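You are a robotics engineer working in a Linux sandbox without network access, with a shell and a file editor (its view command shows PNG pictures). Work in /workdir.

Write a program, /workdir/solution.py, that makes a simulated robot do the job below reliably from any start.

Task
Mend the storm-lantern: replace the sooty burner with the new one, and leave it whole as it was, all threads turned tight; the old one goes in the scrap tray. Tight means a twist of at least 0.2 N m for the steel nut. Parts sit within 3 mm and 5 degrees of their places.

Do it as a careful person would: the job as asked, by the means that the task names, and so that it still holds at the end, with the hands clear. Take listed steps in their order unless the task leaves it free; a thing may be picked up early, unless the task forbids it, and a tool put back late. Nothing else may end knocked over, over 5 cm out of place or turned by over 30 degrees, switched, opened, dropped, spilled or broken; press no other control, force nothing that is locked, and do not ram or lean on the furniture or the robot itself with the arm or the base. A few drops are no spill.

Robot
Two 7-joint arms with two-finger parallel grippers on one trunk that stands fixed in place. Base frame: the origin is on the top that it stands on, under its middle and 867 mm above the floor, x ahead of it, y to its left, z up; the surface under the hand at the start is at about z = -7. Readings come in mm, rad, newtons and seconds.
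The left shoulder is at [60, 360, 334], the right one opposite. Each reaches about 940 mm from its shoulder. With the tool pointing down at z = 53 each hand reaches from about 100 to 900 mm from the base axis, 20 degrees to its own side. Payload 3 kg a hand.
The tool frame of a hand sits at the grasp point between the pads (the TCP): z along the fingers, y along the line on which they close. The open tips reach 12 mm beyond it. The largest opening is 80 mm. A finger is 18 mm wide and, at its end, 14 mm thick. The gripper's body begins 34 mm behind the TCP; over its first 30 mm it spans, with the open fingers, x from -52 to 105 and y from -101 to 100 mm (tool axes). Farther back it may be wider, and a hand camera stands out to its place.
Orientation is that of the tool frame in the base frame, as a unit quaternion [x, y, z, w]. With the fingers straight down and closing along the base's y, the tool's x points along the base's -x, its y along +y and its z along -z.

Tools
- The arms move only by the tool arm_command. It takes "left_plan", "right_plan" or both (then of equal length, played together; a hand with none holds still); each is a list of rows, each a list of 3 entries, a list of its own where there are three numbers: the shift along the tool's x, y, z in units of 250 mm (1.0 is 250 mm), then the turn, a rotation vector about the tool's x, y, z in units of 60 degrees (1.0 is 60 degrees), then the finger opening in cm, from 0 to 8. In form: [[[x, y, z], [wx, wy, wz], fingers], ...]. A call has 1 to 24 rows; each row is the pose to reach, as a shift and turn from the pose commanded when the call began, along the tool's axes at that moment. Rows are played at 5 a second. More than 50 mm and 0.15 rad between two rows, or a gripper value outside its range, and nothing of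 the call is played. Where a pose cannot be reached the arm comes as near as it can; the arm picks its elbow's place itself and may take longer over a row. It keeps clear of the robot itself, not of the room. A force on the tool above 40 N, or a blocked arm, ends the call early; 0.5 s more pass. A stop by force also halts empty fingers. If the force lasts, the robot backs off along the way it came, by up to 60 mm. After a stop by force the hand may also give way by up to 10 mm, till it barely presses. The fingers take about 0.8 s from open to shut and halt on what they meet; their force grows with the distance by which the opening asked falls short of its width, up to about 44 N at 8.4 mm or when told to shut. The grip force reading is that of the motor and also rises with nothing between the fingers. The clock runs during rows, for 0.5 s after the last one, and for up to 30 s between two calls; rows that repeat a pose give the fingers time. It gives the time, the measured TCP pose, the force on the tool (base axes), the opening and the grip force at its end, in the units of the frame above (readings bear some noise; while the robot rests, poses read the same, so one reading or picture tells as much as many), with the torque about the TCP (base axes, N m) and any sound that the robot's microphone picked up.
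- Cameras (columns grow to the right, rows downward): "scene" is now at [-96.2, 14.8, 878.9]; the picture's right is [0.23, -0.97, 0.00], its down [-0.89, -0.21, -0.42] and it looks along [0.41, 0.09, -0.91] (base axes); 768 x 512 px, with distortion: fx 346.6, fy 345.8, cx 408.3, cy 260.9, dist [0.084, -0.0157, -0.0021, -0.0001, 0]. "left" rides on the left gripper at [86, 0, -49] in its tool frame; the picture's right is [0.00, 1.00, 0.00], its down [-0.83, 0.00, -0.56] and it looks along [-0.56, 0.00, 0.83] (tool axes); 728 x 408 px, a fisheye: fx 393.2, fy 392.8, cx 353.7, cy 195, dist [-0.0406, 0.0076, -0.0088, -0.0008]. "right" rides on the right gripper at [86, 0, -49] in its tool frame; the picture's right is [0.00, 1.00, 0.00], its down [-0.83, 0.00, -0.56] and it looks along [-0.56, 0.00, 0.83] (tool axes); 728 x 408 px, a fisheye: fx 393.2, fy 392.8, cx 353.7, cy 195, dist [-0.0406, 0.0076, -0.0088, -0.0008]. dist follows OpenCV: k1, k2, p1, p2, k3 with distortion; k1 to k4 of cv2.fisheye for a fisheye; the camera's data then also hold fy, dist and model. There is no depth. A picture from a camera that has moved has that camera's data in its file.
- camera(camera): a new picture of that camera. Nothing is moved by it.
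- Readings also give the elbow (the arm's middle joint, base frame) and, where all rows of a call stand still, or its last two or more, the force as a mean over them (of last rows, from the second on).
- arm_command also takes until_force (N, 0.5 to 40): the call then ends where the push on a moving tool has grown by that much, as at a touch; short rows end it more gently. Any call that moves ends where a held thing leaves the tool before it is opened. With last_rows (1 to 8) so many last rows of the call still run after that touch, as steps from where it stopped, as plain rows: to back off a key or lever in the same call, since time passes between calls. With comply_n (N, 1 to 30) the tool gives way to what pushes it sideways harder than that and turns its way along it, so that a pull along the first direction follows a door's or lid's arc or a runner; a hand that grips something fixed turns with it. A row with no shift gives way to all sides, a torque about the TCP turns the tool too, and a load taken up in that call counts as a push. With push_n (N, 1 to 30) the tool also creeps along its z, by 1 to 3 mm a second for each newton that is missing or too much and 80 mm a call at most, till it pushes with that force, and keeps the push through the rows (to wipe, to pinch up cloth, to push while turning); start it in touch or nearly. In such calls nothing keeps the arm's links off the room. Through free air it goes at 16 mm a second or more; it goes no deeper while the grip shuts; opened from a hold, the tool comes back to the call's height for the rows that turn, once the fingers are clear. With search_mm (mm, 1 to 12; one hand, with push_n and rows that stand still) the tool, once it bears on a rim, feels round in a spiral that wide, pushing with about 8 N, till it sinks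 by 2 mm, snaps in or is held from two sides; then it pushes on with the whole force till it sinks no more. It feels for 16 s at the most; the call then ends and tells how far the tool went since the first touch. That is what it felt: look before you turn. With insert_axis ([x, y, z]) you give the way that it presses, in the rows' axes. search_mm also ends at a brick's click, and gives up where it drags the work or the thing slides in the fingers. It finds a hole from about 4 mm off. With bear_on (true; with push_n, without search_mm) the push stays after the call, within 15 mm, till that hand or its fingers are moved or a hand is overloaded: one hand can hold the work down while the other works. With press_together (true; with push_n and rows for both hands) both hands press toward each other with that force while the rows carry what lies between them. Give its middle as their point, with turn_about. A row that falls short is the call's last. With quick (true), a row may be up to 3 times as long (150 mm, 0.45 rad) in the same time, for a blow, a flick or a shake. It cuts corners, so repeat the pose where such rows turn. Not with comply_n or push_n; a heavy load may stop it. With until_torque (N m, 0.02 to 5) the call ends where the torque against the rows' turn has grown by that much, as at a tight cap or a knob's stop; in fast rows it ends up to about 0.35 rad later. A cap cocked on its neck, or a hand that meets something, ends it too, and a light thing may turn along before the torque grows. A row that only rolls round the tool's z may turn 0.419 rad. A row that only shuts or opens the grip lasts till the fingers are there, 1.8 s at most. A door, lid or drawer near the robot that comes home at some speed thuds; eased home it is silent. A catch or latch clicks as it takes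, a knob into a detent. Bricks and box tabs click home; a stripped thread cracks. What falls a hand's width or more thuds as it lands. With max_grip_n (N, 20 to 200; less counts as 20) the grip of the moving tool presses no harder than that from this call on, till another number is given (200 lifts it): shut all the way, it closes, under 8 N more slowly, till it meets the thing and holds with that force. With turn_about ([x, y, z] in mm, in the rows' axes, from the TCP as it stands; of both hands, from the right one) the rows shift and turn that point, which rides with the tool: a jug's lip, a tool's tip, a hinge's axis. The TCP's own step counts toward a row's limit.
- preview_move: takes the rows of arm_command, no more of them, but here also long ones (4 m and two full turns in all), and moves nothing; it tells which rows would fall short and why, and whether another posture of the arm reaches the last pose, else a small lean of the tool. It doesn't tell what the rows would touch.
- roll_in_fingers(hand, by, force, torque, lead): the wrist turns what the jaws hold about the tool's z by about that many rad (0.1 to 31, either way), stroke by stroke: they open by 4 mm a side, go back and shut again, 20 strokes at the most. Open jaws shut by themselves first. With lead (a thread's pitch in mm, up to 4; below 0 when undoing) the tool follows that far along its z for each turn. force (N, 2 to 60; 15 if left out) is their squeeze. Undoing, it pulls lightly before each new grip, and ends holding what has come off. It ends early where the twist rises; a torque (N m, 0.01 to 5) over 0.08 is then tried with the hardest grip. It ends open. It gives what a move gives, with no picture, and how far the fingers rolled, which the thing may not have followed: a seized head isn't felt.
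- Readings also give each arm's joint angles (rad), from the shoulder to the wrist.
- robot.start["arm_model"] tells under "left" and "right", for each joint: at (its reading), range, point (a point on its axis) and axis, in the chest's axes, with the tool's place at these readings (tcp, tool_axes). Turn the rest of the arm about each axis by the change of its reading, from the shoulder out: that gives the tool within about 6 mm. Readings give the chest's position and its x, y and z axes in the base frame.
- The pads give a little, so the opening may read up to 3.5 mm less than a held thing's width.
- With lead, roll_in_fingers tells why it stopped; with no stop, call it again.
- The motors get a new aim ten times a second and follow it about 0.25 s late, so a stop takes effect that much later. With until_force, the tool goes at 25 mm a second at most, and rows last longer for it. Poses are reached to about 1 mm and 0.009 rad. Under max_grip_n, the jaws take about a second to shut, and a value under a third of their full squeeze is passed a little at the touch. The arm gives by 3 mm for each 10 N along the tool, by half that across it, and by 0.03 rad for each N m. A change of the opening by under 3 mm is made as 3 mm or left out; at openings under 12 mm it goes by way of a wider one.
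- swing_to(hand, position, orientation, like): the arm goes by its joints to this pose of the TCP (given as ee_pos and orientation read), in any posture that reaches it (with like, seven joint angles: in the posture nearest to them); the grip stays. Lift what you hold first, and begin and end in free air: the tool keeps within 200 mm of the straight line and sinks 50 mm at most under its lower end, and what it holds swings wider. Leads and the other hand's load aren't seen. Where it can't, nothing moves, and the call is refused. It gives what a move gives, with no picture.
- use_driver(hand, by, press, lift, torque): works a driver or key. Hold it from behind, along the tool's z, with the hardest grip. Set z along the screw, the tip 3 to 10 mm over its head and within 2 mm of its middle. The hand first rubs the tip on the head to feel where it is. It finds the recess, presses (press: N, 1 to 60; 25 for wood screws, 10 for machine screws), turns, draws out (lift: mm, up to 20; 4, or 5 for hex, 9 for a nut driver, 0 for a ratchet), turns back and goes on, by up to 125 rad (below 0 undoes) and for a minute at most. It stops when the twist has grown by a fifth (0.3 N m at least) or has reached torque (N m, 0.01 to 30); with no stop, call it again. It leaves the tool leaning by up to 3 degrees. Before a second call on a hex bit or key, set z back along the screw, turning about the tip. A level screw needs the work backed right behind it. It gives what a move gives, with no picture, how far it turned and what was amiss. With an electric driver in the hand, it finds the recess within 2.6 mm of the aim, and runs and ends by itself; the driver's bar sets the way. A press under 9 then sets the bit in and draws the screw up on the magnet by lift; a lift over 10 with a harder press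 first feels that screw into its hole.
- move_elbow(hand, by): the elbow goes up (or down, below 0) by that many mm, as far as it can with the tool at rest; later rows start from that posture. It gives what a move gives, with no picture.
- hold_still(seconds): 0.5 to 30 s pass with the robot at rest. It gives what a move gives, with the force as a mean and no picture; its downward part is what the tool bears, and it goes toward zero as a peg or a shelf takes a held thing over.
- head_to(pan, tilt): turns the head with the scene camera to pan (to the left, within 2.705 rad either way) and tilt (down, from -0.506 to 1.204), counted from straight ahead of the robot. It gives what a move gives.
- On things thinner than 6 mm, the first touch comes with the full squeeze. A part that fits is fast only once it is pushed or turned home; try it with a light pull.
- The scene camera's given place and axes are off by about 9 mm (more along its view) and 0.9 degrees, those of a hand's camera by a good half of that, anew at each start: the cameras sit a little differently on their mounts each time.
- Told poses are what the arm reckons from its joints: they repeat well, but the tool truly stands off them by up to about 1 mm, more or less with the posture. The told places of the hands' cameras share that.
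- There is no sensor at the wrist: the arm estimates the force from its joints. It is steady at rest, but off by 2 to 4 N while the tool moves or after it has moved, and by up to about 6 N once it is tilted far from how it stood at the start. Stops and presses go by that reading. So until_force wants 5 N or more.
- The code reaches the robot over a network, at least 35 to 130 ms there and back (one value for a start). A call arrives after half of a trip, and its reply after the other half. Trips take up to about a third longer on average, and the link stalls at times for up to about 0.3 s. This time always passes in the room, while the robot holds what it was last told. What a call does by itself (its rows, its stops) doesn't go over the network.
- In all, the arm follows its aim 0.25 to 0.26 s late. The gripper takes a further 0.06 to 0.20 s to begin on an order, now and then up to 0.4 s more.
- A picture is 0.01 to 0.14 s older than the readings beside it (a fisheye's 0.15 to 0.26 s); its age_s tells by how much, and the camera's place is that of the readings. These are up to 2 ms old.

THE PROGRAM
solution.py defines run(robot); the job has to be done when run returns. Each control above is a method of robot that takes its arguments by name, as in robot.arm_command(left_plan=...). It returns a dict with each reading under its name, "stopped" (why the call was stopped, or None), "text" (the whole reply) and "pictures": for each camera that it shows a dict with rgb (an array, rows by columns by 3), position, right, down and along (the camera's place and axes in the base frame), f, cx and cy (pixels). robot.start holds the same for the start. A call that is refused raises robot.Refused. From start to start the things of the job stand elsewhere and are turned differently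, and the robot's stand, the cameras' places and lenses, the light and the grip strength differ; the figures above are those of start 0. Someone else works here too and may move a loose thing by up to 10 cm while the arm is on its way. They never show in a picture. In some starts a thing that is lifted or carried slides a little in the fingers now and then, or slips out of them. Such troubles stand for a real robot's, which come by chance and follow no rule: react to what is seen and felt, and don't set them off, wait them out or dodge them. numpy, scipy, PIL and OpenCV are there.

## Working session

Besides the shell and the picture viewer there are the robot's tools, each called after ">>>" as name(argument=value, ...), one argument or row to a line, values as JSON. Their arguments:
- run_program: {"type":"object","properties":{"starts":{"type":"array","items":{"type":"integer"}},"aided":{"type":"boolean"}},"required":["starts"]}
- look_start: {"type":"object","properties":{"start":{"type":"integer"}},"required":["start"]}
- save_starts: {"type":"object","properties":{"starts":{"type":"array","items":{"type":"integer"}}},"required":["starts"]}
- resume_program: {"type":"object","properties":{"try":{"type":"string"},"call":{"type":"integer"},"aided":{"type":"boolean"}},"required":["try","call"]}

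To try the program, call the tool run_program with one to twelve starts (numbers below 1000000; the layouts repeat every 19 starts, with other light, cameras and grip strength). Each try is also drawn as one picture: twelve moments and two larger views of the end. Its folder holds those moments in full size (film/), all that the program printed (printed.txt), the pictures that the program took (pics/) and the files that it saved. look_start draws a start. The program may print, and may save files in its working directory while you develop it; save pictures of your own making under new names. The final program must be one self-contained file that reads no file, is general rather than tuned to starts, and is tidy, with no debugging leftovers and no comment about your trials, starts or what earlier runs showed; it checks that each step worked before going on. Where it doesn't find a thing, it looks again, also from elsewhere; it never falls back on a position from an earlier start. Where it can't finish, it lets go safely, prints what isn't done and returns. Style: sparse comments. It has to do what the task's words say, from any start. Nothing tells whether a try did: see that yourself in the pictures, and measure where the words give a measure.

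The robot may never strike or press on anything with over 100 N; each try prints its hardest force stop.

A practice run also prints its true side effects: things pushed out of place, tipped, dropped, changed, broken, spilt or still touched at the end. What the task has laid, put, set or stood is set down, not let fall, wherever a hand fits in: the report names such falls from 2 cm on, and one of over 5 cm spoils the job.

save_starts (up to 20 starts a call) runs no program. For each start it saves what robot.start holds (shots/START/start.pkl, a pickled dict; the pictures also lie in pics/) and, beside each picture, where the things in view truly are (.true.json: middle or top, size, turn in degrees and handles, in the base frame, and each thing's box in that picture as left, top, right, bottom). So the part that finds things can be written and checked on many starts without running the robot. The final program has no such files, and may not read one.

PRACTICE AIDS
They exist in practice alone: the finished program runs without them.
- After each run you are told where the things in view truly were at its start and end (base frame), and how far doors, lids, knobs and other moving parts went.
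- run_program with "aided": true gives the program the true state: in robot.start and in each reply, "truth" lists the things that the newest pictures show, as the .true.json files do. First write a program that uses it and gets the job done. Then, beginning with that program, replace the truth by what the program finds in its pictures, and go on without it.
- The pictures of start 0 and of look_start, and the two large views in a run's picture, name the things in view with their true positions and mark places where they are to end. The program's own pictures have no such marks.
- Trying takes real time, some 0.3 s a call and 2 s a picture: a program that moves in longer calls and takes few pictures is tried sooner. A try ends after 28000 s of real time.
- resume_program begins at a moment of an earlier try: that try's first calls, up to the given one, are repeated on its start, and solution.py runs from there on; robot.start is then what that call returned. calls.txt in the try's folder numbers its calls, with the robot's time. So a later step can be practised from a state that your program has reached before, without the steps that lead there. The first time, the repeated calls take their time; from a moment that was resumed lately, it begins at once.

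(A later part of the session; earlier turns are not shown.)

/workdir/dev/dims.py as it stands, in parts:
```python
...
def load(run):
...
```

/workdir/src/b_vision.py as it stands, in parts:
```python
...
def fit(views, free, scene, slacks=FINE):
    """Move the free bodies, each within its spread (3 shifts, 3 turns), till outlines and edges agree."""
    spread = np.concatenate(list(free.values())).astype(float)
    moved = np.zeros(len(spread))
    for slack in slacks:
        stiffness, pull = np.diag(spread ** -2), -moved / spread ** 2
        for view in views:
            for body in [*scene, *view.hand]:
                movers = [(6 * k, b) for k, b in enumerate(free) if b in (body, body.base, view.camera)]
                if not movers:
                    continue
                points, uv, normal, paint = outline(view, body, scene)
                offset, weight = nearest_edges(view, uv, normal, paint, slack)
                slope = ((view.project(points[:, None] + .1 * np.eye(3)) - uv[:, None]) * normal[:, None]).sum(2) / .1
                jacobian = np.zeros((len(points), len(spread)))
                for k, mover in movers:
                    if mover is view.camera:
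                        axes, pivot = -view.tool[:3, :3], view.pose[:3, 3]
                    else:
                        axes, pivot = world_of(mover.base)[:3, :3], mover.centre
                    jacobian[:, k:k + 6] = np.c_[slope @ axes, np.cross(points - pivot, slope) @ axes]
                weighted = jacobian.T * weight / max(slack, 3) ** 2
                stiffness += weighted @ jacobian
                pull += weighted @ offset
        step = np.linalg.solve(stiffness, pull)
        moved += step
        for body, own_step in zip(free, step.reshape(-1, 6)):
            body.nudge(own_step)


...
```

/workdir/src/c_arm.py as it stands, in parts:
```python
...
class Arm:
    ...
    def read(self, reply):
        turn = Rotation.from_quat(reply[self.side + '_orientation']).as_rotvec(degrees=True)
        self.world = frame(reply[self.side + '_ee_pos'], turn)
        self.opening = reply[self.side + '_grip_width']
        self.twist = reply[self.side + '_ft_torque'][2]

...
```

```bash
cd /workdir && cat dev/lib1.py && cat dev/e6.py && cat lm.py mont.py
```

```text
import numpy as np, cv2, pickle, time
from scipy.spatial.transform import Rotation as Rot
np.set_printoptions(precision=2, suppress=True, linewidth=200)
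CAM = np.array([86., 0, -49]); LOOK = np.array([-0.562, 0, 0.827]); UP = np.array([0, 0, 1.])
LOG = []
def down(yaw, pitch=0):
    return Rot.from_euler('z', yaw, degrees=True) * Rot.from_quat([0, 1, 0, 0]) * Rot.from_euler('y', pitch, degrees=True)
class Arm:
    def __init__(s, robot, side):
        s.r, s.side = robot, side
        s.take(robot.start); s.cy = 0; s.cpitch = 0; s.sync(); s.g = 80 if s.width > 70 else s.width
        s.q_ = []
    def take(s, rep):
        s.rep = rep
        s.p = np.array(rep[s.side + '_ee_pos']); s.R = Rot.from_quat(rep[s.side + '_orientation'])
        s.width = rep[s.side + '_grip_width']; s.f = np.array(rep[s.side + '_wrist_force']); s.t = np.array(rep[s.side + '_ft_torque'])
        s.q = np.array(rep[s.side + '_joint angles'])
        return rep
    def sync(s):
        s.bp, s.bR = s.p.copy(), s.R
        s.cp = s.p.copy(); s.cy = s.yaw()
    def yaw(s):
        y = s.R.apply([0,1,0]); a = np.degrees(np.arctan2(-y[0], y[1])); return s.cy + (a - s.cy + 180) % 360 - 180
    def show(s, tag=''):
        skip=('clock','left_','right_','chest','head ','left joints','right joints','stopped')
        print(tag, s.side[0], 't', s.rep['clock'], 'p', s.p, 'err', s.p - s.cp, 'yaw %.1f/%.1f'%(s.yaw(), s.cy), 'q7', s.q[6], 'w', s.width, 'gf', s.rep[s.side+'_finger_force'], 'f', s.f, 'tz', s.t[2], s.rep['stopped'] or '', [l for l in s.rep['text'].split('\n') if not l.startswith(skip)] or '')
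    def to(s, p=None, yaw=None, pitch=None, step=45., rstep=8.4):
        p = s.cp if p is None else np.array(p, float); yaw = s.cy if yaw is None else yaw; pitch = s.cpitch if pitch is None else pitch
        n = int(max(1, np.ceil(np.linalg.norm(p - s.cp) / step), np.ceil(np.hypot(yaw - s.cy, pitch - s.cpitch) / rstep)))
        for i in range(1, n + 1):
            u = i / n
            s.q_.append((s.cp + (p - s.cp) * u, down(s.cy + (yaw - s.cy) * u, s.cpitch + (pitch - s.cpitch) * u), s.g))
        s.cp, s.cy, s.cpitch = p, yaw, pitch
        return s
    def by(s, d, **k): return s.to(s.cp + d, **k)
    def grip(s, g): s.g = g; return s.to()
    def wait(s, n=1):
        for _ in range(n): s.to()
        return s
    def go(s, tag=None, **kw):
        poses, s.q_ = s.q_, []
        while poses:
            ch, poses = poses[:24], poses[24:]
            rows = [[(s.bR.inv().apply(a - s.bp) / 250).tolist(), ((s.bR.inv() * b).as_rotvec() / (np.pi / 3)).tolist(), g / 10] for a, b, g in ch]
            t0 = time.time(); c0 = s.rep['clock']
            rep = s.take(s.r.arm_command(**{s.side + '_plan': rows}, **kw))
            LOG.append(dict(kind='call', tag=tag, n=len(rows), real=time.time() - t0, sim=rep['clock'] - c0, rep={k: v for k, v in rep.items() if k != 'pictures'}))
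            if rep['stopped']:
                s.show('STOP %s' % tag); s.sync(); return rep
            s.bp, s.bR = ch[-1][:2]
        if tag: s.show(tag)
        return rep
    def look(s, tag, target, yaw, dist, pitch=0):
        s.to(np.array(target) - down(yaw, pitch).apply(CAM + LOOK * dist), yaw, pitch).wait().go()
        return s.pic(tag)
    def pic(s, tag, cam=None):
        cam = cam or s.side
        t0 = time.time()
        rep = s.r.camera(camera=cam)
        LOG.append(dict(kind='pic', tag=tag, cam=cam, pic=rep['pictures'][cam], p=s.p, quat=s.R.as_quat(), width=s.width, truth=rep.get('truth'), q=s.q, real=time.time() - t0))
        return rep['pictures'][cam]
    def T(s, name, near=None):
        ts = [t for t in s.rep['truth'] if t['name'] == name]
        if near is not None: ts.sort(key=lambda t: np.linalg.norm(np.array(t['centre']) - near))
        return np.array(ts[0].get('centre', ts[0].get('top')), float), ts[0]['yaw']
    def brief(s, *names):
        print('     T', ' | '.join('%s %s y%d t%d' % (t['name'][-6:], np.array(t.get('centre'), int), t.get('yaw'), t.get('tilt')) for t in s.rep['truth'] if any(n in t['name'] for n in names)))
def run(robot):
    try:
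        main(robot)
    finally:
        pickle.dump(LOG, open('log.pkl', 'wb'))
        print(' ' * 1500)
def main(robot):
    L, R = Arm(robot, 'left'), Arm(robot, 'right')
    c, ly = R.T('red lantern tank'); z0 = c[2] - 92.7; c[2] = z0; y1 = ly; ly += 180
    kind = int(np.argmin(np.abs(np.array([-30, -2, 32]) - c[1])))
    u = np.array([np.cos(np.radians(ly)), np.sin(np.radians(ly)), 0])
    L.to([400, 520, 420]).go()
    n, _ = R.T('steel nut', c + 55 * u); n[2] = z0 + 181
    hi = ly + 180 - 20
    def rd(tag):
        t = [R.take(robot.hold_still(seconds=s))['right_ft_torque'][2] for s in (0.5, 0.5, 2)]
        print(tag, 'cmd %.1f yaw %.1f' % (R.cy - hi, R.yaw() - hi), 'nut', R.T('steel nut', n)[1], 'tank', R.T('red lantern tank'), 'tz', t, R.f, R.width)
    R.to(n + UP * 80, hi).grip(36).to(n + UP * 27).wait().go()
    R.to(n, step=15).wait().go(); rd('open'); R.grip(10).wait(2).go(max_grip_n=(200, 200, 25)[kind]); rd('shut')
    R.to(n, hi + 20).wait().go(); rd('ccw')
    for k in range(-3, 30):
        R.to(n, hi - 4 * k, rstep=4).wait().go(); rd('cw')
        if abs(R.T('red lantern tank')[1] - y1) > 3: break
    R.grip(31).wait(2).go(); rd('open'); R.grip(10).wait(2).go(); rd('shut')
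    for k in range(8): R.to(n, R.cy + 4, rstep=4).wait().go(); rd('ccw')
    R.to(n, R.cy + 30, rstep=8).wait().go(); rd('ccw')
    R.to(n, R.cy - 10, rstep=8).wait().go(); rd('cw')
    R.to(n, R.cy - 90, rstep=(4, 8, 4)[kind]).go('ut', until_torque=(.3, .3, .4)[kind]); rd('stop')
    R.to(yaw=R.cy - 3).wait().go(); rd('cw')
    R.grip(31).wait(2).go(); rd('open'); print(R.rep['text'])
import sys,pickle,numpy as np
from PIL import Image, ImageDraw
# lm.py run cols scale idx...
L=[l for l in pickle.load(open(f'runs/{sys.argv[1]}/log.pkl','rb')) if l['kind']=='pic']
if len(sys.argv)==2: print(' '.join(f"{i}:{l['tag']}" for i,l in enumerate(L))); sys.exit()
cols=int(sys.argv[2]); sc=float(sys.argv[3]); ims=[]
for i in map(int,sys.argv[4:]):
    im=Image.fromarray(L[i]['pic']['rgb'])
    if im.size==(728,408): im=im.rotate(180)
    im=im.resize((int(im.width*sc),int(im.height*sc)),Image.LANCZOS)
    ImageDraw.Draw(im).text((3,3),f"{i} {L[i]['tag']}",fill=(255,255,0)); ims.append(im)
w=max(i.width for i in ims);h=max(i.height for i in ims)
W=Image.new('RGB',(w*cols,h*((len(ims)+cols-1)//cols)))
for k,i in enumerate(ims): W.paste(i,((k%cols)*w,(k//cols)*h))
W.save('v/a.png')
import sys
from PIL import Image, ImageDraw
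out=sys.argv[1]; cols=int(sys.argv[2]); sc=float(sys.argv[3]); fs=sys.argv[4:]
ims=[]
for f in fs:
    im=Image.open(f).convert('RGB')
    if im.size==(728,408) and 'nr' not in out: im=im.rotate(180)
    im=im.resize((int(im.width*sc),int(im.height*sc)),Image.LANCZOS)
    ImageDraw.Draw(im).text((3,3),'/'.join(f.split('/')[-3:]),fill=(255,255,0)); ims.append(im)
w=max(i.width for i in ims);h=max(i.height for i in ims)
W=Image.new('RGB',(w*cols,h*((len(ims)+cols-1)//cols)))
for k,i in enumerate(ims): W.paste(i,((k%cols)*w,(k//cols)*h))
W.save(out)
```

View /workdir/start0/pics/000_scene.png

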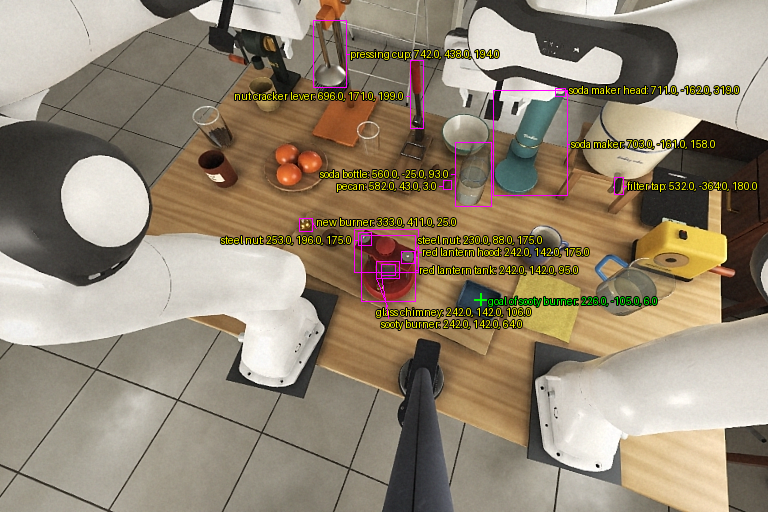

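```bash
cd /workdir && python - <<'E'
s=open('src/b_vision.py').read()
s=s.replace("np.cross(points - pivot, slope) @ axes]","np.radians(np.cross(points - pivot, slope) @ axes)]")
open('src/b_vision.py','w').write(s)
E
time python dev/t1.py 2>&1 | head -40; python lm.py 007_start1; python lm.py 008_start11; cat dev/dims.py | head -40
```

```text
4 red lantern tank 0.55 1.6s [-0.  -3.1 16.2] yaw -0.0 tilt 0
4 scrap tray 0.52 0.4s [ 0.8 10.7 -0.4] yaw -0.0 tilt 0
4 new burner 0.34 1.6s [-2.4 -2.   2.1] yaw -17.4 tilt 0
   decoy nut 0.32 [ 59.3 436.3  14.3];   decoy glass 0.40 [ 374.8 -548.6   32.7];   decoy soot 0.33 [121.6 406.4  16.8];   decoy hood 0.13 [256.6 191.3   2.8];   decoy new 0.32 [ 511.4 -652.2   30.4];   decoy scrap tray 0.39 [208.7 -13.    5.8];
  board [236.  116.   21.5] -88.0 [None, None] 8957 0.4s
8 red lantern tank 0.48 0.5s [-2.6 -4.5 -0.7] yaw 2.1 tilt 0
8 scrap tray 0.68 0.3s [ 0.1 -7.1  1.6] yaw 0.2 tilt 0
8 new burner 0.42 0.6s [-3.1 -4.2 -4.2] yaw 27.2 tilt 0
   decoy nut 0.43 [  57.9 -286.    16. ];   decoy glass 0.33 [602.7 -76.3  30.2];   decoy soot 0.43 [ 587.5 -719.3    2.4];   decoy hood 0.25 [297.2  36.7   2.1];   decoy new 0.45 [169.3 284.5   2.4];   decoy scrap tray 0.33 [ 332.8 -153.4    2.2];
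  board [244.  296.    5.6] -82.0 [[267.0, 108.0, 2.0], -83.0] 9923 0.4s
9 red lantern tank 0.42 1.3s [-0.5 -5.2  6.3] yaw -7.1 tilt 0
9 scrap tray 0.47 0.3s [-0.2  2.4 -1.8] yaw -0.6 tilt 0
9 new burner 0.45 0.8s [-6.2 -9.4 -6.6] yaw -43.9 tilt 121
   decoy nut 0.42 [  66.  -277.    17.5];   decoy glass 0.43 [ 574.5 -278.7    1.2];   decoy soot 0.40 [576.9 533.2  10. ];   decoy hood 0.41 [ 214.6 -128.6    3.7];   decoy new 0.50 [154.3  53.7  30.3];   decoy scrap tray 0.19 [ 306.6 -302.1   -0.5];
  board [ 240.  -196.     8.6] -74.0 [[237.0, -208.0, -3.0], -74.0] 11653 0.4s
11 red lantern tank 0.62 0.7s [-3.5 -4.   7.6] yaw 0.4 tilt 0
11 scrap tray 0.63 0.2s [-0.3 -3.4  5.8] yaw 1.1 tilt 0
11 new burner 0.64 0.6s [-5.5 -4.6  9.1] yaw 16.1 tilt 121
   decoy nut 0.48 [113.  348.8  15.1];   decoy glass 0.28 [ 420.1 -463.5    2.4];   decoy soot 0.35 [  79.3 -257.4   19.3];   decoy hood 0.20 [278.5  63.9   2.8];   decoy new 0.44 [366.3 323.2   9.6];   decoy scrap tray 0.54 [ 309.5 -107.2   -3.5];
  board [228.  308.   12.9] -84.0 [[247.0, 150.0, 1.0], -84.0] 10769 0.3s
16 red lantern tank 0.38 1.1s [-0.1  0.3 -4.7] yaw 1.9 tilt 0
16 scrap tray 0.41 0.3s [-5.2 -3.6 -4.9] yaw 0.0 tilt 0
16 new burner 0.43 1.8s [-0.7  0.2  3.4] yaw 75.7 tilt 0
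   decoy nut 0.44 [  62.9 -274.1   16.2];   decoy glass 0.34 [581.4  71.8  27.1];   decoy soot 0.38 [ 577.3 -457.    19.2];   decoy hood 0.11 [320.2 365.9   2.3];   decoy new 0.42 [430.5 524.9   3.6];   decoy scrap tray 0.25 [304.2 135.5   1. ];
  board [300.  376.    2.6] -96.0 [None, None] 11312 0.4s
0.042328157911032616 [0.213, 0.045, 0.086, 1.955, -0.005, 1.141, 0.3]
inf [-0.367, 1.012, 1.578, 2.304, -1.131, 1.215, -2.761]
inf [-0.389, 1.009, 1.63, 2.304, -1.103, 1.244, -2.765]
inf [0.623, 0.002, 0.483, 2.396, 0.0, 0.738, -3.515]
0.17387973546594912 [0.909, 0.061, 0.195, 2.409, -0.023, 0.665, 0.799]
0:scene 1:cal 2:cal 3:cal 4:cal 5:overnut 6:nutoff 7:nutheld 8:nutheld 9:nutset 10:nutset 11:overnut 12:nutoff 13:nutheld 14:nutheld 15:nutset 16:nutset 17:overhood 18:hoodgrip 19:hoodheld 20:hoodheld 21:hoodset 22:chimney 23:chimney 24:glassgrip 25:glassheld 26:glassheld 27:glassheld 28:glassset 29:glassset 30:open 31:open 32:overburner 33:atburner 34:sootyheld 35:sootyheld 36:sootyheld 37:sootyheld 38:scrap 39:socket 40:new 41:new 42:newheld 43:newheld 44:newheld 45:newin 46:glassheld 47:glassin 48:hoodheld 49:hoodon 50:nutover 51:nuton 52:nutturn 53:nutturn 54:nutturn 55:end 56:nutover 57:nuton 58:nutturn 59:nutturn 60:end
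0:over 1:over 2:over 3:hand 4:hand 5:hand 6:hand 7:hand
import sys; sys.path.insert(0,'dev')
from vis0 import *
import pickle, json, os
from PIL import Image
np.set_printoptions(precision=2, suppress=True, linewidth=200)
D0 = dict(t0=66,t1=70.5,t2=72,t3=70.5,t4=65,th=36, gr=32.5,gz=56,gi=29.3,sr=9.5,fy=50,fr=8,fz=44,px=55,pr=3,cr=7,cz=160.5,
  hx=69,hy=22,hz=160.5,rr=33,kr=22,kz=186,k1=190.5,k2=193.6,ho=4.2, nr=13.1,nz=5,nh=3.3, glr=27.3,
  br=15.8,bf=17,bz=24,d1=15,d2=10.5,d3=4.5,wr=4,stem=8.5, f1=10.3,f2=14.7,f3=-5.8,f4=16.2,f5=26,f6=11.8)
D0.update({'t0': 68.5, 't1': 70.9, 't2': 71.8, 't3': 71.4, 't4': 63.6, 'th': 40, 'gr': 34.3, 'gz': 58, 'gi': 31, 'sr': 10.5, 'fy': 49.8, 'fr': 8.5, 'fz': 47, 'cr': 7.5, 'cz': 159.5, 'hy': 26.7, 'hz': 160, 'kz': 187.4, 'k1': 190.6, 'k2': 194, 'nr': 13.5, 'nz': 4, 'nh': 3.1, 'glr': 27.9, 'br': 16.5, 'bf': 17, 'bz': 26.6, 'd1': 15, 'd2': 10.9, 'd3': 5.5, 'f1':9.4,'f2':13.5,'f3':-5,'f4':15,'f5':28,'f6':10,'f7':10.5,'f8':8, 'f0':0})
def models(d):
    class d_: pass
    for k, v in d.items(): setattr(d_, k, v)
    d = d_
    M = {}
    M['tank'] = [lathe('red', (d.t0, 0), (d.t1, 8), (d.t2, 18), (d.t3, 28), (d.t4, d.th)), lathe(None, (32, d.th), (32, 49)),
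        lathe('brass', (d.gr, d.gz)), lathe('inner', (d.gi, d.gz)), lathe('dark', (d.sr, 49.05)), lathe('brass', (d.fr, d.fz), y=d.fy)]
    for sg in (1, -1):
        M['tank'] += [lathe('post', (d.pr, d.th), (d.pr, 184.5), (d.pr - 1, 185.5), x=sg * d.px), lathe('steel', (d.cr, d.cz - 5), (d.cr, d.cz), x=sg * d.px)]
    M['hood'] = [box('red', (-d.hx, d.hx), (-d.hy, d.hy), (d.hz - 151.5, 14)), lathe('red', (d.rr, 0), (d.rr, 14)), lathe('red', (17, 14), (17, 34)),
        lathe('red', (d.kr, d.kz - 151.5), (16, d.k1 - 151.5), (8, d.k2 - 151.5), (0.1, 43)), lathe('any', (d.ho, 14.05), x=d.px), lathe('any', (d.ho, 14.05), x=-d.px)]
    M['nut'] = [lathe('steel', (d.nr, d.nz), (d.nr, 15)), lathe('top', (d.nr, 15.02)), lathe('dark', (d.nh, 15.05)), lathe(None, (7, 0), (7, 5))]
    M['glass'] = [lathe('glass', (d.glr, 0), (d.glr, 110))]
    def burner(p, w): return [lathe(p, (d.stem, 0), (d.stem, 10)), lathe(p, (d.br, 10), (d.br, d.bz)), lathe(p, (d.bf, d.bz), (d.d1, 30), (d.d2, 35.5), (d.d3, 39)), lathe(w, (d.wr, 39), (d.wr, 46))]
    M['sooty'] = burner('soot', None); M['new'] = burner('brass', 'white')
    M['finger'] = [box('white', (8.75,), (d.f1, d.f2), (d.f3, d.f7)), box('dark', (-8.75, 8.75), (d.f0, d.f1), (d.f3, d.f6)),
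        Solid([(9.5, d.f4, d.f3), (9.5, d.f5, -25), (9.5, d.f5 - d.f8, -25), (9.5, d.f1, d.f3)], 'white'),
        Solid([(x, y, z) for x in (-8, 8) for y, z in ((9, 10), (13, 10), (9, -5), (13, -5))], None), Solid([(x, y, z) for x in (-9, 9) for y, z in ((10, -6), (16, -6), (15, -25), (26, -25))], None)]
    return M
def fingers(v, M): return [Body(M['finger'], v.tool @ np.diag([1, sg, 1, 1]) @ frame((0, v.width / 2, 0))) for sg in (1, -1)]
NAMES = {'red lantern tank': ('tank', 92.7), 'red lantern hood': ('hood', 21.5), 'steel nut': ('nut', 7.5), 'glass chimney': ('glass', 55), 'sooty burner': ('sooty', 23), 'new burner': ('new', 23)}
def load(run):
    L = [l for l in pickle.load(open(f'runs/{run}/log.pkl', 'rb')) if l['kind'] == 'pic']
    mount = None; V = []
    for l in L:
        if l['cam'] == 'scene': V.append(None); continue
        T = frame(l['p']); T[:3, :3] = Rot.from_quat(l['quat']).as_matrix()
        mount = mount or Mount(inv(T) @ told_pose(l['pic']))
        v = View(l['pic'], T, mount, l['width']); v.truth = l['truth']; v.tag = l['tag']; V.append(v)
    return V
def true_bodies(v, M):
real	0m43.244s
user	0m41.814s
sys	0m0.293s
```

```bash
cd /workdir && python lm.py 007_start1 3 0.62 1 5 7 17 19 22 25 32 34 39 40 42
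```

```text
(no output)
```

View /workdir/v/a.png

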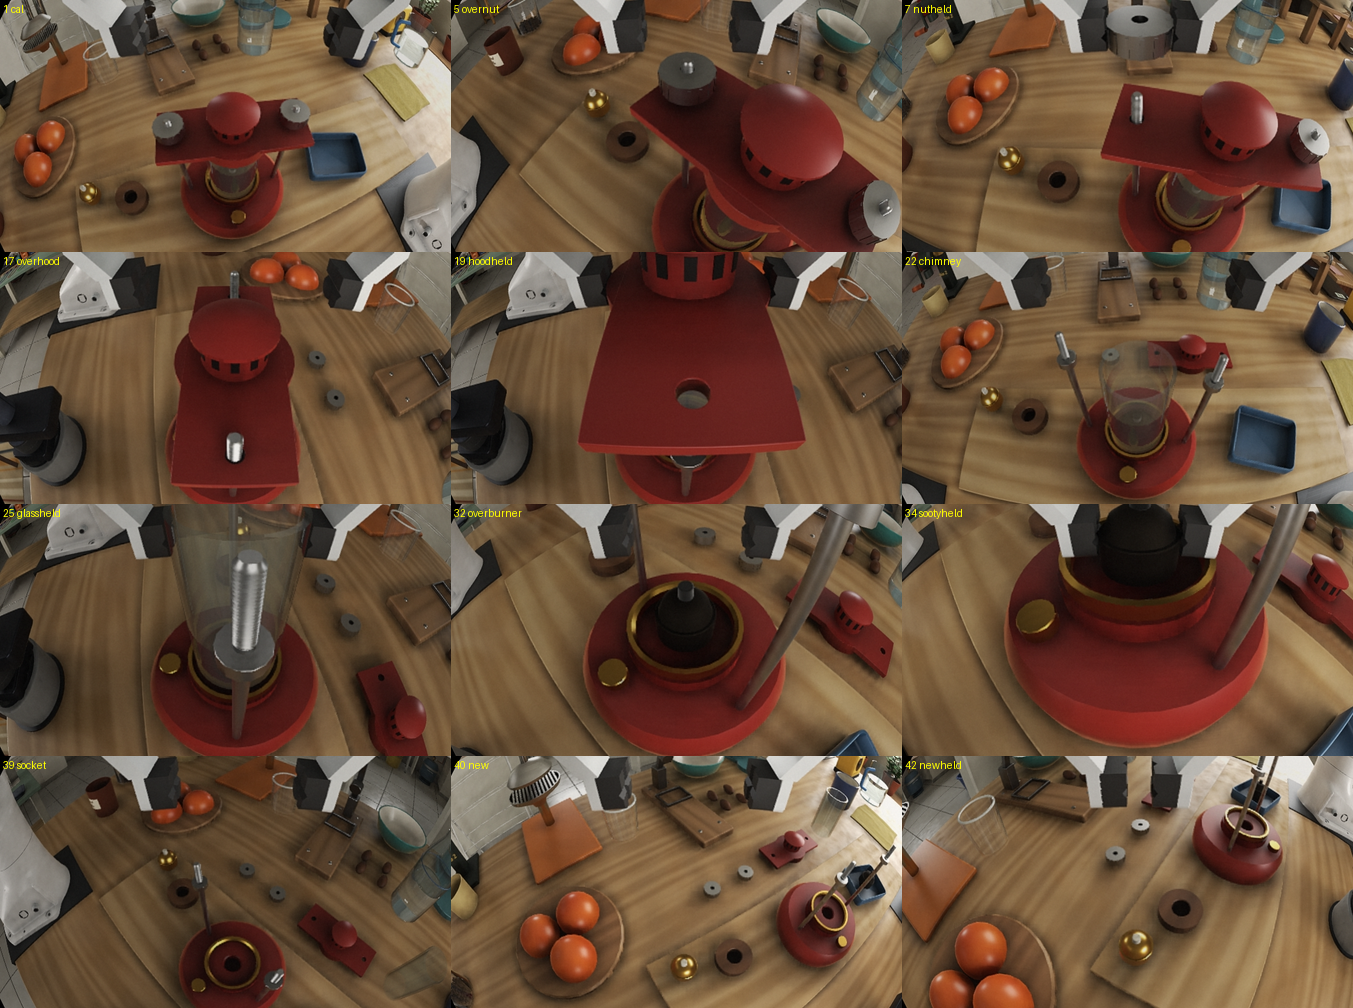

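```bash
cd /workdir && grep -n "np.radians(np.cross" src/b_vision.py && cat dev/e3.py | head -120 && python -c "
import pickle
s=pickle.load(open('shots/1/start.pkl','rb')); print(s.keys()); print(s['arm_model']['right'])"
```

```text
140:                    jacobian[:, k:k + 6] = np.c_[slope @ axes, np.radians(np.cross(points - pivot, slope) @ axes)]
def window(R, n, ly):
    az = np.degrees(np.arctan2(n[1] + 360, n[0] - 60))
    ys = [y for y in np.arange(az - 112, az + 202) if abs((y - ly + 90) % 180 - 90) <= 48]
    return ys[0], ys[-1]
def main(robot):
    L, R = Arm(robot, 'left'), Arm(robot, 'right')
    c, ly = R.T('red lantern tank'); z0 = c[2] - 92.7; c[2] = z0; ly += 180
    zt = z0 - 9
    u = np.array([np.cos(np.radians(ly)), np.sin(np.radians(ly)), 0])
    L.to([400, 520, 420]).go()
    R.pic('scene', 'scene')
    for y in (-20, 60, 140, 220):
        R.look('cal', c + UP * 160, y, 220)
    parks = [np.array([395, c[1] + 110, zt]), np.array([395, c[1] + 40, zt])]
    for i, sg in enumerate((1, -1)):
        n, _ = R.T('steel nut', c + sg * 55 * u); n[2] = z0 + 181
        lo, hi = window(R, n, ly); print('window', lo, hi)
        R.to(n + UP * 50, lo).grip(36).to(n + UP * 27).wait().go(); R.pic('overnut')
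        done = 0
        while done < 2230:
            d = min(hi - lo, 2231 - done)
            R.to(n + UP * done / 360, step=15).wait().grip(10); done += d
            R.to(n + UP * done / 360, lo + d, rstep=23.9).go('undo', max_grip_n=30); R.brief('steel nut', 'tank')
            if done < 2230: R.grip(36).to(n + UP * 29).to(yaw=lo, rstep=23.9).go()
        R.by(UP * 3, step=1.5).wait(2).go('pull')
        R.by(UP * 20, step=3).wait().go('off'); R.pic('nutoff'); R.brief('steel nut', 'tank')
        R.by(UP * 20).to(yaw=0, rstep=23.9).wait().go(); R.pic('nutheld')
        R.to([*parks[i][:2], R.cp[2]]).to(parks[i] + UP * 22).wait().go(); R.pic('nutheld')
        R.to(parks[i] + UP * 15, step=3).wait(2).go('set'); R.grip(40).wait().go(); R.brief('steel nut'); R.pic('nutset')
        R.by(UP * 40).wait().go(); R.pic('nutset'); R.to([*R.cp[:2], z0 + 240]).go()
    h, hy = R.T('red lantern hood'); hy += 180; h[2] = z0 + 168
    R.grip(80).to(h + UP * 50, hy).wait().go(); R.pic('overhood')
    R.to(h, step=15).wait().grip(40).wait().go('hoodgrip'); R.pic('hoodgrip'); R.brief('hood', 'tank')
    R.by(UP * 36, step=5).wait().go('hoodup'); R.pic('hoodheld'); R.brief('hood', 'tank', 'glass')
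    hp = np.array([400, c[1] - 90, zt])
    R.by(UP * 15).to([*hp[:2], R.cp[2]], 90).to(hp + UP * 24).to(hp + UP * 16, step=3).wait(2).go('hoodset'); R.pic('hoodheld')
    R.grip(80).by(UP * 60).wait().go(); R.pic('hoodset'); R.brief('hood')
    R.to([*R.cp[:2], z0 + 240])
    R.look('chimney', c + UP * 140, 0, 190); R.look('chimney', c + UP * 140, ly, 190)
    g, _ = R.T('glass chimney'); g[2] = z0 + 150
    R.to(g + UP * 60).to(g, step=15).wait().grip(30).wait().go('glassgrip', max_grip_n=20); R.pic('glassgrip')
    R.by(UP * 12, step=4).wait().go('glassup'); R.pic('glassheld')
    gp = np.array([410, c[1] - 230, zt])
    R.by(UP * 135, step=30).wait().go(); R.pic('glassheld'); R.brief('glass', 'tank', 'sooty')
    R.to([*gp[:2], R.cp[2]], 90).to(gp + UP * 109).to(gp + UP * 100.5, step=3).wait(2).go('glassset'); R.pic('glassheld')
    R.grip(80).by(UP * 40).wait().go(); R.pic('glassset'); R.brief('glass')
    R.look('glassset', gp + UP * 80, 60, 190)
    R.to([*R.cp[:2], z0 + 240])
    R.look('open', c + UP * 100, 0, 240); R.look('open', c + UP * 100, ly - 33, 240)
    b, _ = R.T('sooty burner'); b[2] = z0 + 71
    R.to(b + UP * 130).grip(48).to(b + UP * 50, step=20).wait().go('down'); R.pic('overburner')
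    R.to(b, step=5).wait().go('down', until_force=8); R.pic('atburner')
    R.grip(10).wait().go('bgrip'); R.pic('sootyheld'); R.brief('sooty', 'tank')
    R.by(UP * 3, step=1.5).wait(2).go('pull'); R.brief('sooty', 'tank')
    R.by(UP * 20, step=4).wait().go('up', until_force=8); R.pic('sootyheld'); R.brief('sooty', 'tank')
    R.to(b + UP * 170, step=30).wait().go(); R.pic('sootyheld')
    t, ty = R.T('scrap')
    R.to([*t[:2], R.cp[2]], ty + 90).to(t + UP * 42).to(t + UP * 31.5, step=3).wait(2).go('scrapset'); R.pic('sootyheld')
    R.grip(50).by(UP * 50).wait().go(); R.pic('scrap'); R.brief('sooty')
    R.to([*R.cp[:2], z0 + 240]).to(b + UP * 170, ly - 33).to(b + UP * 50, step=30).wait().go(); R.pic('socket')
    nb, _ = R.T('new burner'); nb[2] = z0 + 32
    R.to(b + UP * 170).to([*nb[:2], R.cp[2]], -30).go()
    R.look('new', nb, -30, 150); R.look('new', nb - UP * 10, -60, 140, -25)
    R.to(nb + UP * 40, -60, 0).to(nb, step=15).wait().grip(10).wait().go('ngrip'); R.pic('newheld')
    R.to([*R.cp[:2], z0 + 240]).to(b + UP * 170, ly - 33).wait().go(); R.pic('newheld')
    R.to(b + UP * 15, step=30).wait().go(); R.pic('newheld'); R.brief('new b', 'tank')
    R.to(b - UP * 1, step=3).wait(2).go('bset', until_force=8); R.brief('new b', 'tank')
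    R.grip(48).by(UP * 50, step=20).wait().go(); R.pic('newin'); R.brief('new b', 'tank')
    R.to(b + UP * 170, step=30).grip(80).to([*gp[:2], R.cp[2]], 90).to(gp + UP * 101).wait().grip(30).wait().go('glassgrip')
    R.to([*R.cp[:2], z0 + 297]).to(g + UP * 147, ly).to(g + UP * 12, step=30).wait().go(); R.pic('glassheld'); R.brief('glass', 'tank')
    R.to(g - UP, step=3).wait(2).go('glassin', until_force=8)
    R.grip(80).by(UP * 60, step=20).wait().go(); R.pic('glassin'); R.brief('glass', 'tank')
    R.to([*hp[:2], z0 + 220], 90).to(hp + UP * 16.5).wait().grip(40).wait().go('hoodgrip', max_grip_n=30)
    R.to([*R.cp[:2], z0 + 220]).to(h + UP * 52, hy).to(h + UP * 31).wait().go(); R.pic('hoodheld'); R.brief('hood', 'tank')
    R.to(h - UP, step=3).wait(2).go('hoodon', until_force=8)
    R.grip(80).by(UP * 60, step=20).wait().go(); R.pic('hoodon'); R.brief('hood', 'glass', 'tank')
    for i, sg in enumerate((1, -1)):
        c1, y1 = R.T('red lantern tank')
        n = c1 + sg * 55 * u; n[2] = z0 + 181
        lo, hi = window(R, n, ly)
        R.to([*R.cp[:2], z0 + 230]).grip(44).to([*parks[i][:2], R.cp[2]], 0).to(parks[i] + UP * 30).to(parks[i] + UP * 15.5, step=8).wait().grip(10).wait().go('nutgrip')
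        R.to([*R.cp[:2], z0 + 230]).to(n + UP * 49).to(yaw=hi, rstep=23.9).to(n + UP * 24).wait().go(); R.pic('nutover'); R.brief('steel nut', 'tank')
        R.to(n + UP * 5, step=2).wait(2).go('nuton', until_force=8); R.pic('nuton'); R.brief('steel nut', 'tank')
        done = 0
        while done < 2000:
            d = min(hi - lo, 2001 - done)
            if done: R.to(n + UP * (6 - done / 360), step=15).wait().grip(10)
            done += d
            R.to(n + UP * (5.5 - done / 360), hi - d, rstep=23.9).go('doup'); R.brief('steel nut', 'tank')
            R.grip(36).to(n + UP * 29).to(yaw=hi, rstep=23.9).go()
            if done < 700: R.pic('nutturn')
        R.to(n + UP * 0.5, step=15).wait().grip(10).wait(2).go('last')
        if i == 0:
            for k in range(1, 19):
                R.to(n, hi - 15 * k, rstep=5).wait(2).go('tight'); R.brief('steel nut', 'tank')
                if abs(R.T('red lantern tank')[1] - y1) > 3: break
        else:
            R.to(n, lo, rstep=8).go('tight', until_torque=0.3); R.brief('steel nut', 'tank')
            R.wait(3).go('rest')
        R.grip(36).wait(3).go('open'); R.brief('steel nut', 'tank')
        c, ly = R.T('red lantern tank'); ly += 180
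        u = np.array([np.cos(np.radians(ly)), np.sin(np.radians(ly)), 0])
        R.by(UP * 60).go(); R.pic('end')
dict_keys(['stopped', 'text', 'clock', 'left_ee_pos', 'left_orientation', 'left_wrist_force', 'left_ft_torque', 'left_grip_width', 'left_finger_force', 'left_joint angles', 'left_elbow', 'right_ee_pos', 'right_orientation', 'right_wrist_force', 'right_ft_torque', 'right_grip_width', 'right_finger_force', 'right_joint angles', 'right_elbow', 'chest position', 'chest axes', 'head pan, tilt', 'pictures', 'arm_model'])
{'at': [-0.07173, -0.44995, 0.00768, 2.46196, 0.00471, 1.12836, -0.0665], 'range': [[-2.86234, 2.86234], [-1.72788, 1.72788], [-2.86234, 2.86234], [0.10472, 3.03687], [-2.86234, 2.86234], [-0.57596, 3.12414], [-3.64774, 2.07694]], 'point': [[60.0, -360.0, 0.0], [60.0, -360.0, 0.0], [-77.1, -350.1, 284.6], [-2.9, -354.8, 320.5], [378.7, -379.9, 231.1], [378.7, -379.9, 231.1], [466.6, -385.7, 124.2]], 'axis': [[0.0, 0.0, 1.0], [0.0717, 0.9974, 0.0], [-0.4338, 0.0312, 0.9005], [0.0649, 0.9979, -0.0033], [0.9022, -0.0601, -0.427], [0.0669, 0.9978, 0.001], [0.0014, 0.0009, -1.0]], 'slides': [False, False, False, False, False, False, False], 'tcp': [466.8, -385.6, 24.2], 'tool_axes': [[-1.0, 0.0005, -0.0014], [0.0005, 1.0, 0.0009], [0.0014, 0.0009, -1.0]]}
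```

```bash
cd /workdir && python - <<'E'
import json,glob,pickle,numpy as np
for s in range(19):
    T={}
    for f in glob.glob(f'shots/{s}/pics/*.true.json'):
        d=json.load(open(f)); d=d if isinstance(d,list) else d.get('things',d)
        for t in d: T[t['name']]=t
    st=pickle.load(open(f'shots/{s}/start.pkl','rb'))
    g=lambda n:(T[n].get('centre'),T[n].get('yaw'),T[n].get('tilt')) if n in T else None
    print(s,'L',g('red lantern tank'),'N',g('new burner'),'S',g('burner stand'),'B',g('lantern work board'),np.round(st['left_ee_pos']),np.round(st['right_ee_pos']))
E
```

```text
0 L ([242.0, 142.0, 95.0], -102.0, 0) N ([333.0, 411.0, 25.0], -168.0, 0) S None B None [465. 422. 446.] [485. -18. 394.]
1 L ([248.0, -30.0, 99.0], -102.0, 0) N ([302.0, 185.0, 29.0], -39.0, 0) S None B None [562. 134. 450.] [ 467. -386.  358.]
2 L ([234.0, -166.0, 98.0], -130.0, 0) N ([218.0, 16.0, 28.0], 145.0, 0) S None B None [524. -23. 376.] [ 414. -553.  374.]
3 L ([273.0, 106.0, 94.0], -105.0, 0) N ([243.0, 342.0, 24.0], -178.0, 0) S None B None [378. 352. 401.] [ 665. -158.  442.]
4 L ([224.0, 190.0, 98.0], -79.0, 0) N ([189.0, 366.0, 28.0], -163.0, 0) S None B None [434. 538. 415.] [518.  11. 364.]
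5 L ([258.0, 32.0, 100.0], -114.0, 0) N ([182.0, 175.0, 30.0], 65.0, 0) S None B None [497. 224. 426.] [ 603. -193.  354.]
6 L ([292.0, -80.0, 99.0], -91.0, 0) N ([214.0, 108.0, 29.0], 67.0, 0) S None B None [484.  39. 385.] [ 473. -448.  346.]
7 L ([225.0, -183.0, 97.0], -69.0, 0) N ([169.0, -20.0, 27.0], -67.0, 0) S None B None [534. -48. 368.] [ 401. -422.  440.]
8 L ([276.0, 38.0, 99.0], -91.0, 0) N ([171.0, 290.0, 29.0], 152.0, 0) S None B None [536. 257. 369.] [ 523. -236.  408.]
9 L ([219.0, -134.0, 95.0], -65.0, 0) N ([150.0, 46.0, 25.0], -78.0, 0) S None B None [477. -87. 398.] [ 346. -530.  366.]
10 L ([238.0, -118.0, 101.0], -83.0, 0) N ([189.0, 36.0, 31.0], 93.0, 0) S None B None [ 520. -102.  437.] [ 381. -410.  408.]
11 L ([260.0, 55.0, 98.0], -79.0, 0) N ([366.0, 315.0, 12.0], -12.0, 121) S None B None [466. 326. 427.] [ 601. -188.  370.]
12 L ([237.0, -95.0, 98.0], -56.0, 0) N ([188.0, 38.0, 28.0], 54.0, 0) S None B None [484. -29. 374.] [ 392. -436.  347.]
13 L ([226.0, -2.0, 99.0], -88.0, 0) N ([170.0, 165.0, 30.0], 41.0, 0) S None B None [515. 123. 400.] [ 555. -350.  375.]
14 L ([243.0, -84.0, 96.0], -82.0, 0) N ([266.0, 148.0, 26.0], -173.0, 0) S None B None [484. -32. 442.] [ 397. -441.  372.]
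15 L ([230.0, 151.0, 93.0], -105.0, 0) N ([366.0, 363.0, 7.0], 18.0, 121) S None B None [412. 531. 364.] [669. -47. 351.]
16 L ([293.0, 372.0, 100.0], -96.0, 0) N ([438.0, 532.0, 21.0], -75.0, 0) S None B None [405. 426. 378.] [552. 108. 376.]
17 L ([250.0, 7.0, 97.0], -67.0, 0) N ([220.0, 317.0, 27.0], 8.0, 0) S None B None [580. 130. 372.] [ 554. -342.  375.]
18 L ([249.0, 109.0, 101.0], -90.0, 0) N ([279.0, 414.0, 31.0], -107.0, 0) S None B None [494. 486. 363.] [483. -46. 425.]
```

```bash
cd /workdir && ls runs/007_start1/pics | wc -l && ls runs/007_start1/pics | head -5 && ls runs/007_start1/pics | tail -3 && du -sh runs && df -h . | tail -1 && python - <<'E'
import pickle,numpy as np
from PIL import Image
import glob
L=[l for l in pickle.load(open('runs/007_start1/log.pkl','rb')) if l['kind']=='pic']
print(len(L), {k:(v if k!='rgb' else v.shape) for k,v in L[1]['pic'].items()})
fs=sorted(glob.glob('runs/007_start1/pics/*right*.png')+glob.glob('runs/007_start1/pics/*right*.jpg')); print(len(fs), fs[:3])
for f in fs[:3]: print(np.abs(np.array(Image.open(f).convert('RGB')).astype(int)-L[1]['pic']['rgb']).mean())
E
python --version
```

```text
128
000_left.json
000_left.png
000_right.json
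000_right.png
000_scene.json
246_right.png
265_right.json
265_right.png
381M	runs
/dev/vda        252G  2.0G   80G   3% /
61 {'position': array([131.5,  12.1, 348. ]), 'right': array([ 3.425e-01,  9.395e-01, -7.000e-04]), 'down': array([ 0.7782, -0.2833,  0.5604]), 'along': array([ 0.5264, -0.1925, -0.8282]), 'f': 393.2, 'cx': 353.7, 'cy': 195.0, 'fy': 392.8, 'dist': array([-0.0406,  0.0076, -0.0088, -0.0008]), 'model': 'fisheye', 'age_s': 0.167, 'rgb': (408, 728, 3)}
61 ['runs/007_start1/pics/000_right.png', 'runs/007_start1/pics/004_right.png', 'runs/007_start1/pics/007_right.png']
44.462196096387274
0.0
39.82319722760899
Python 3.13.15
```

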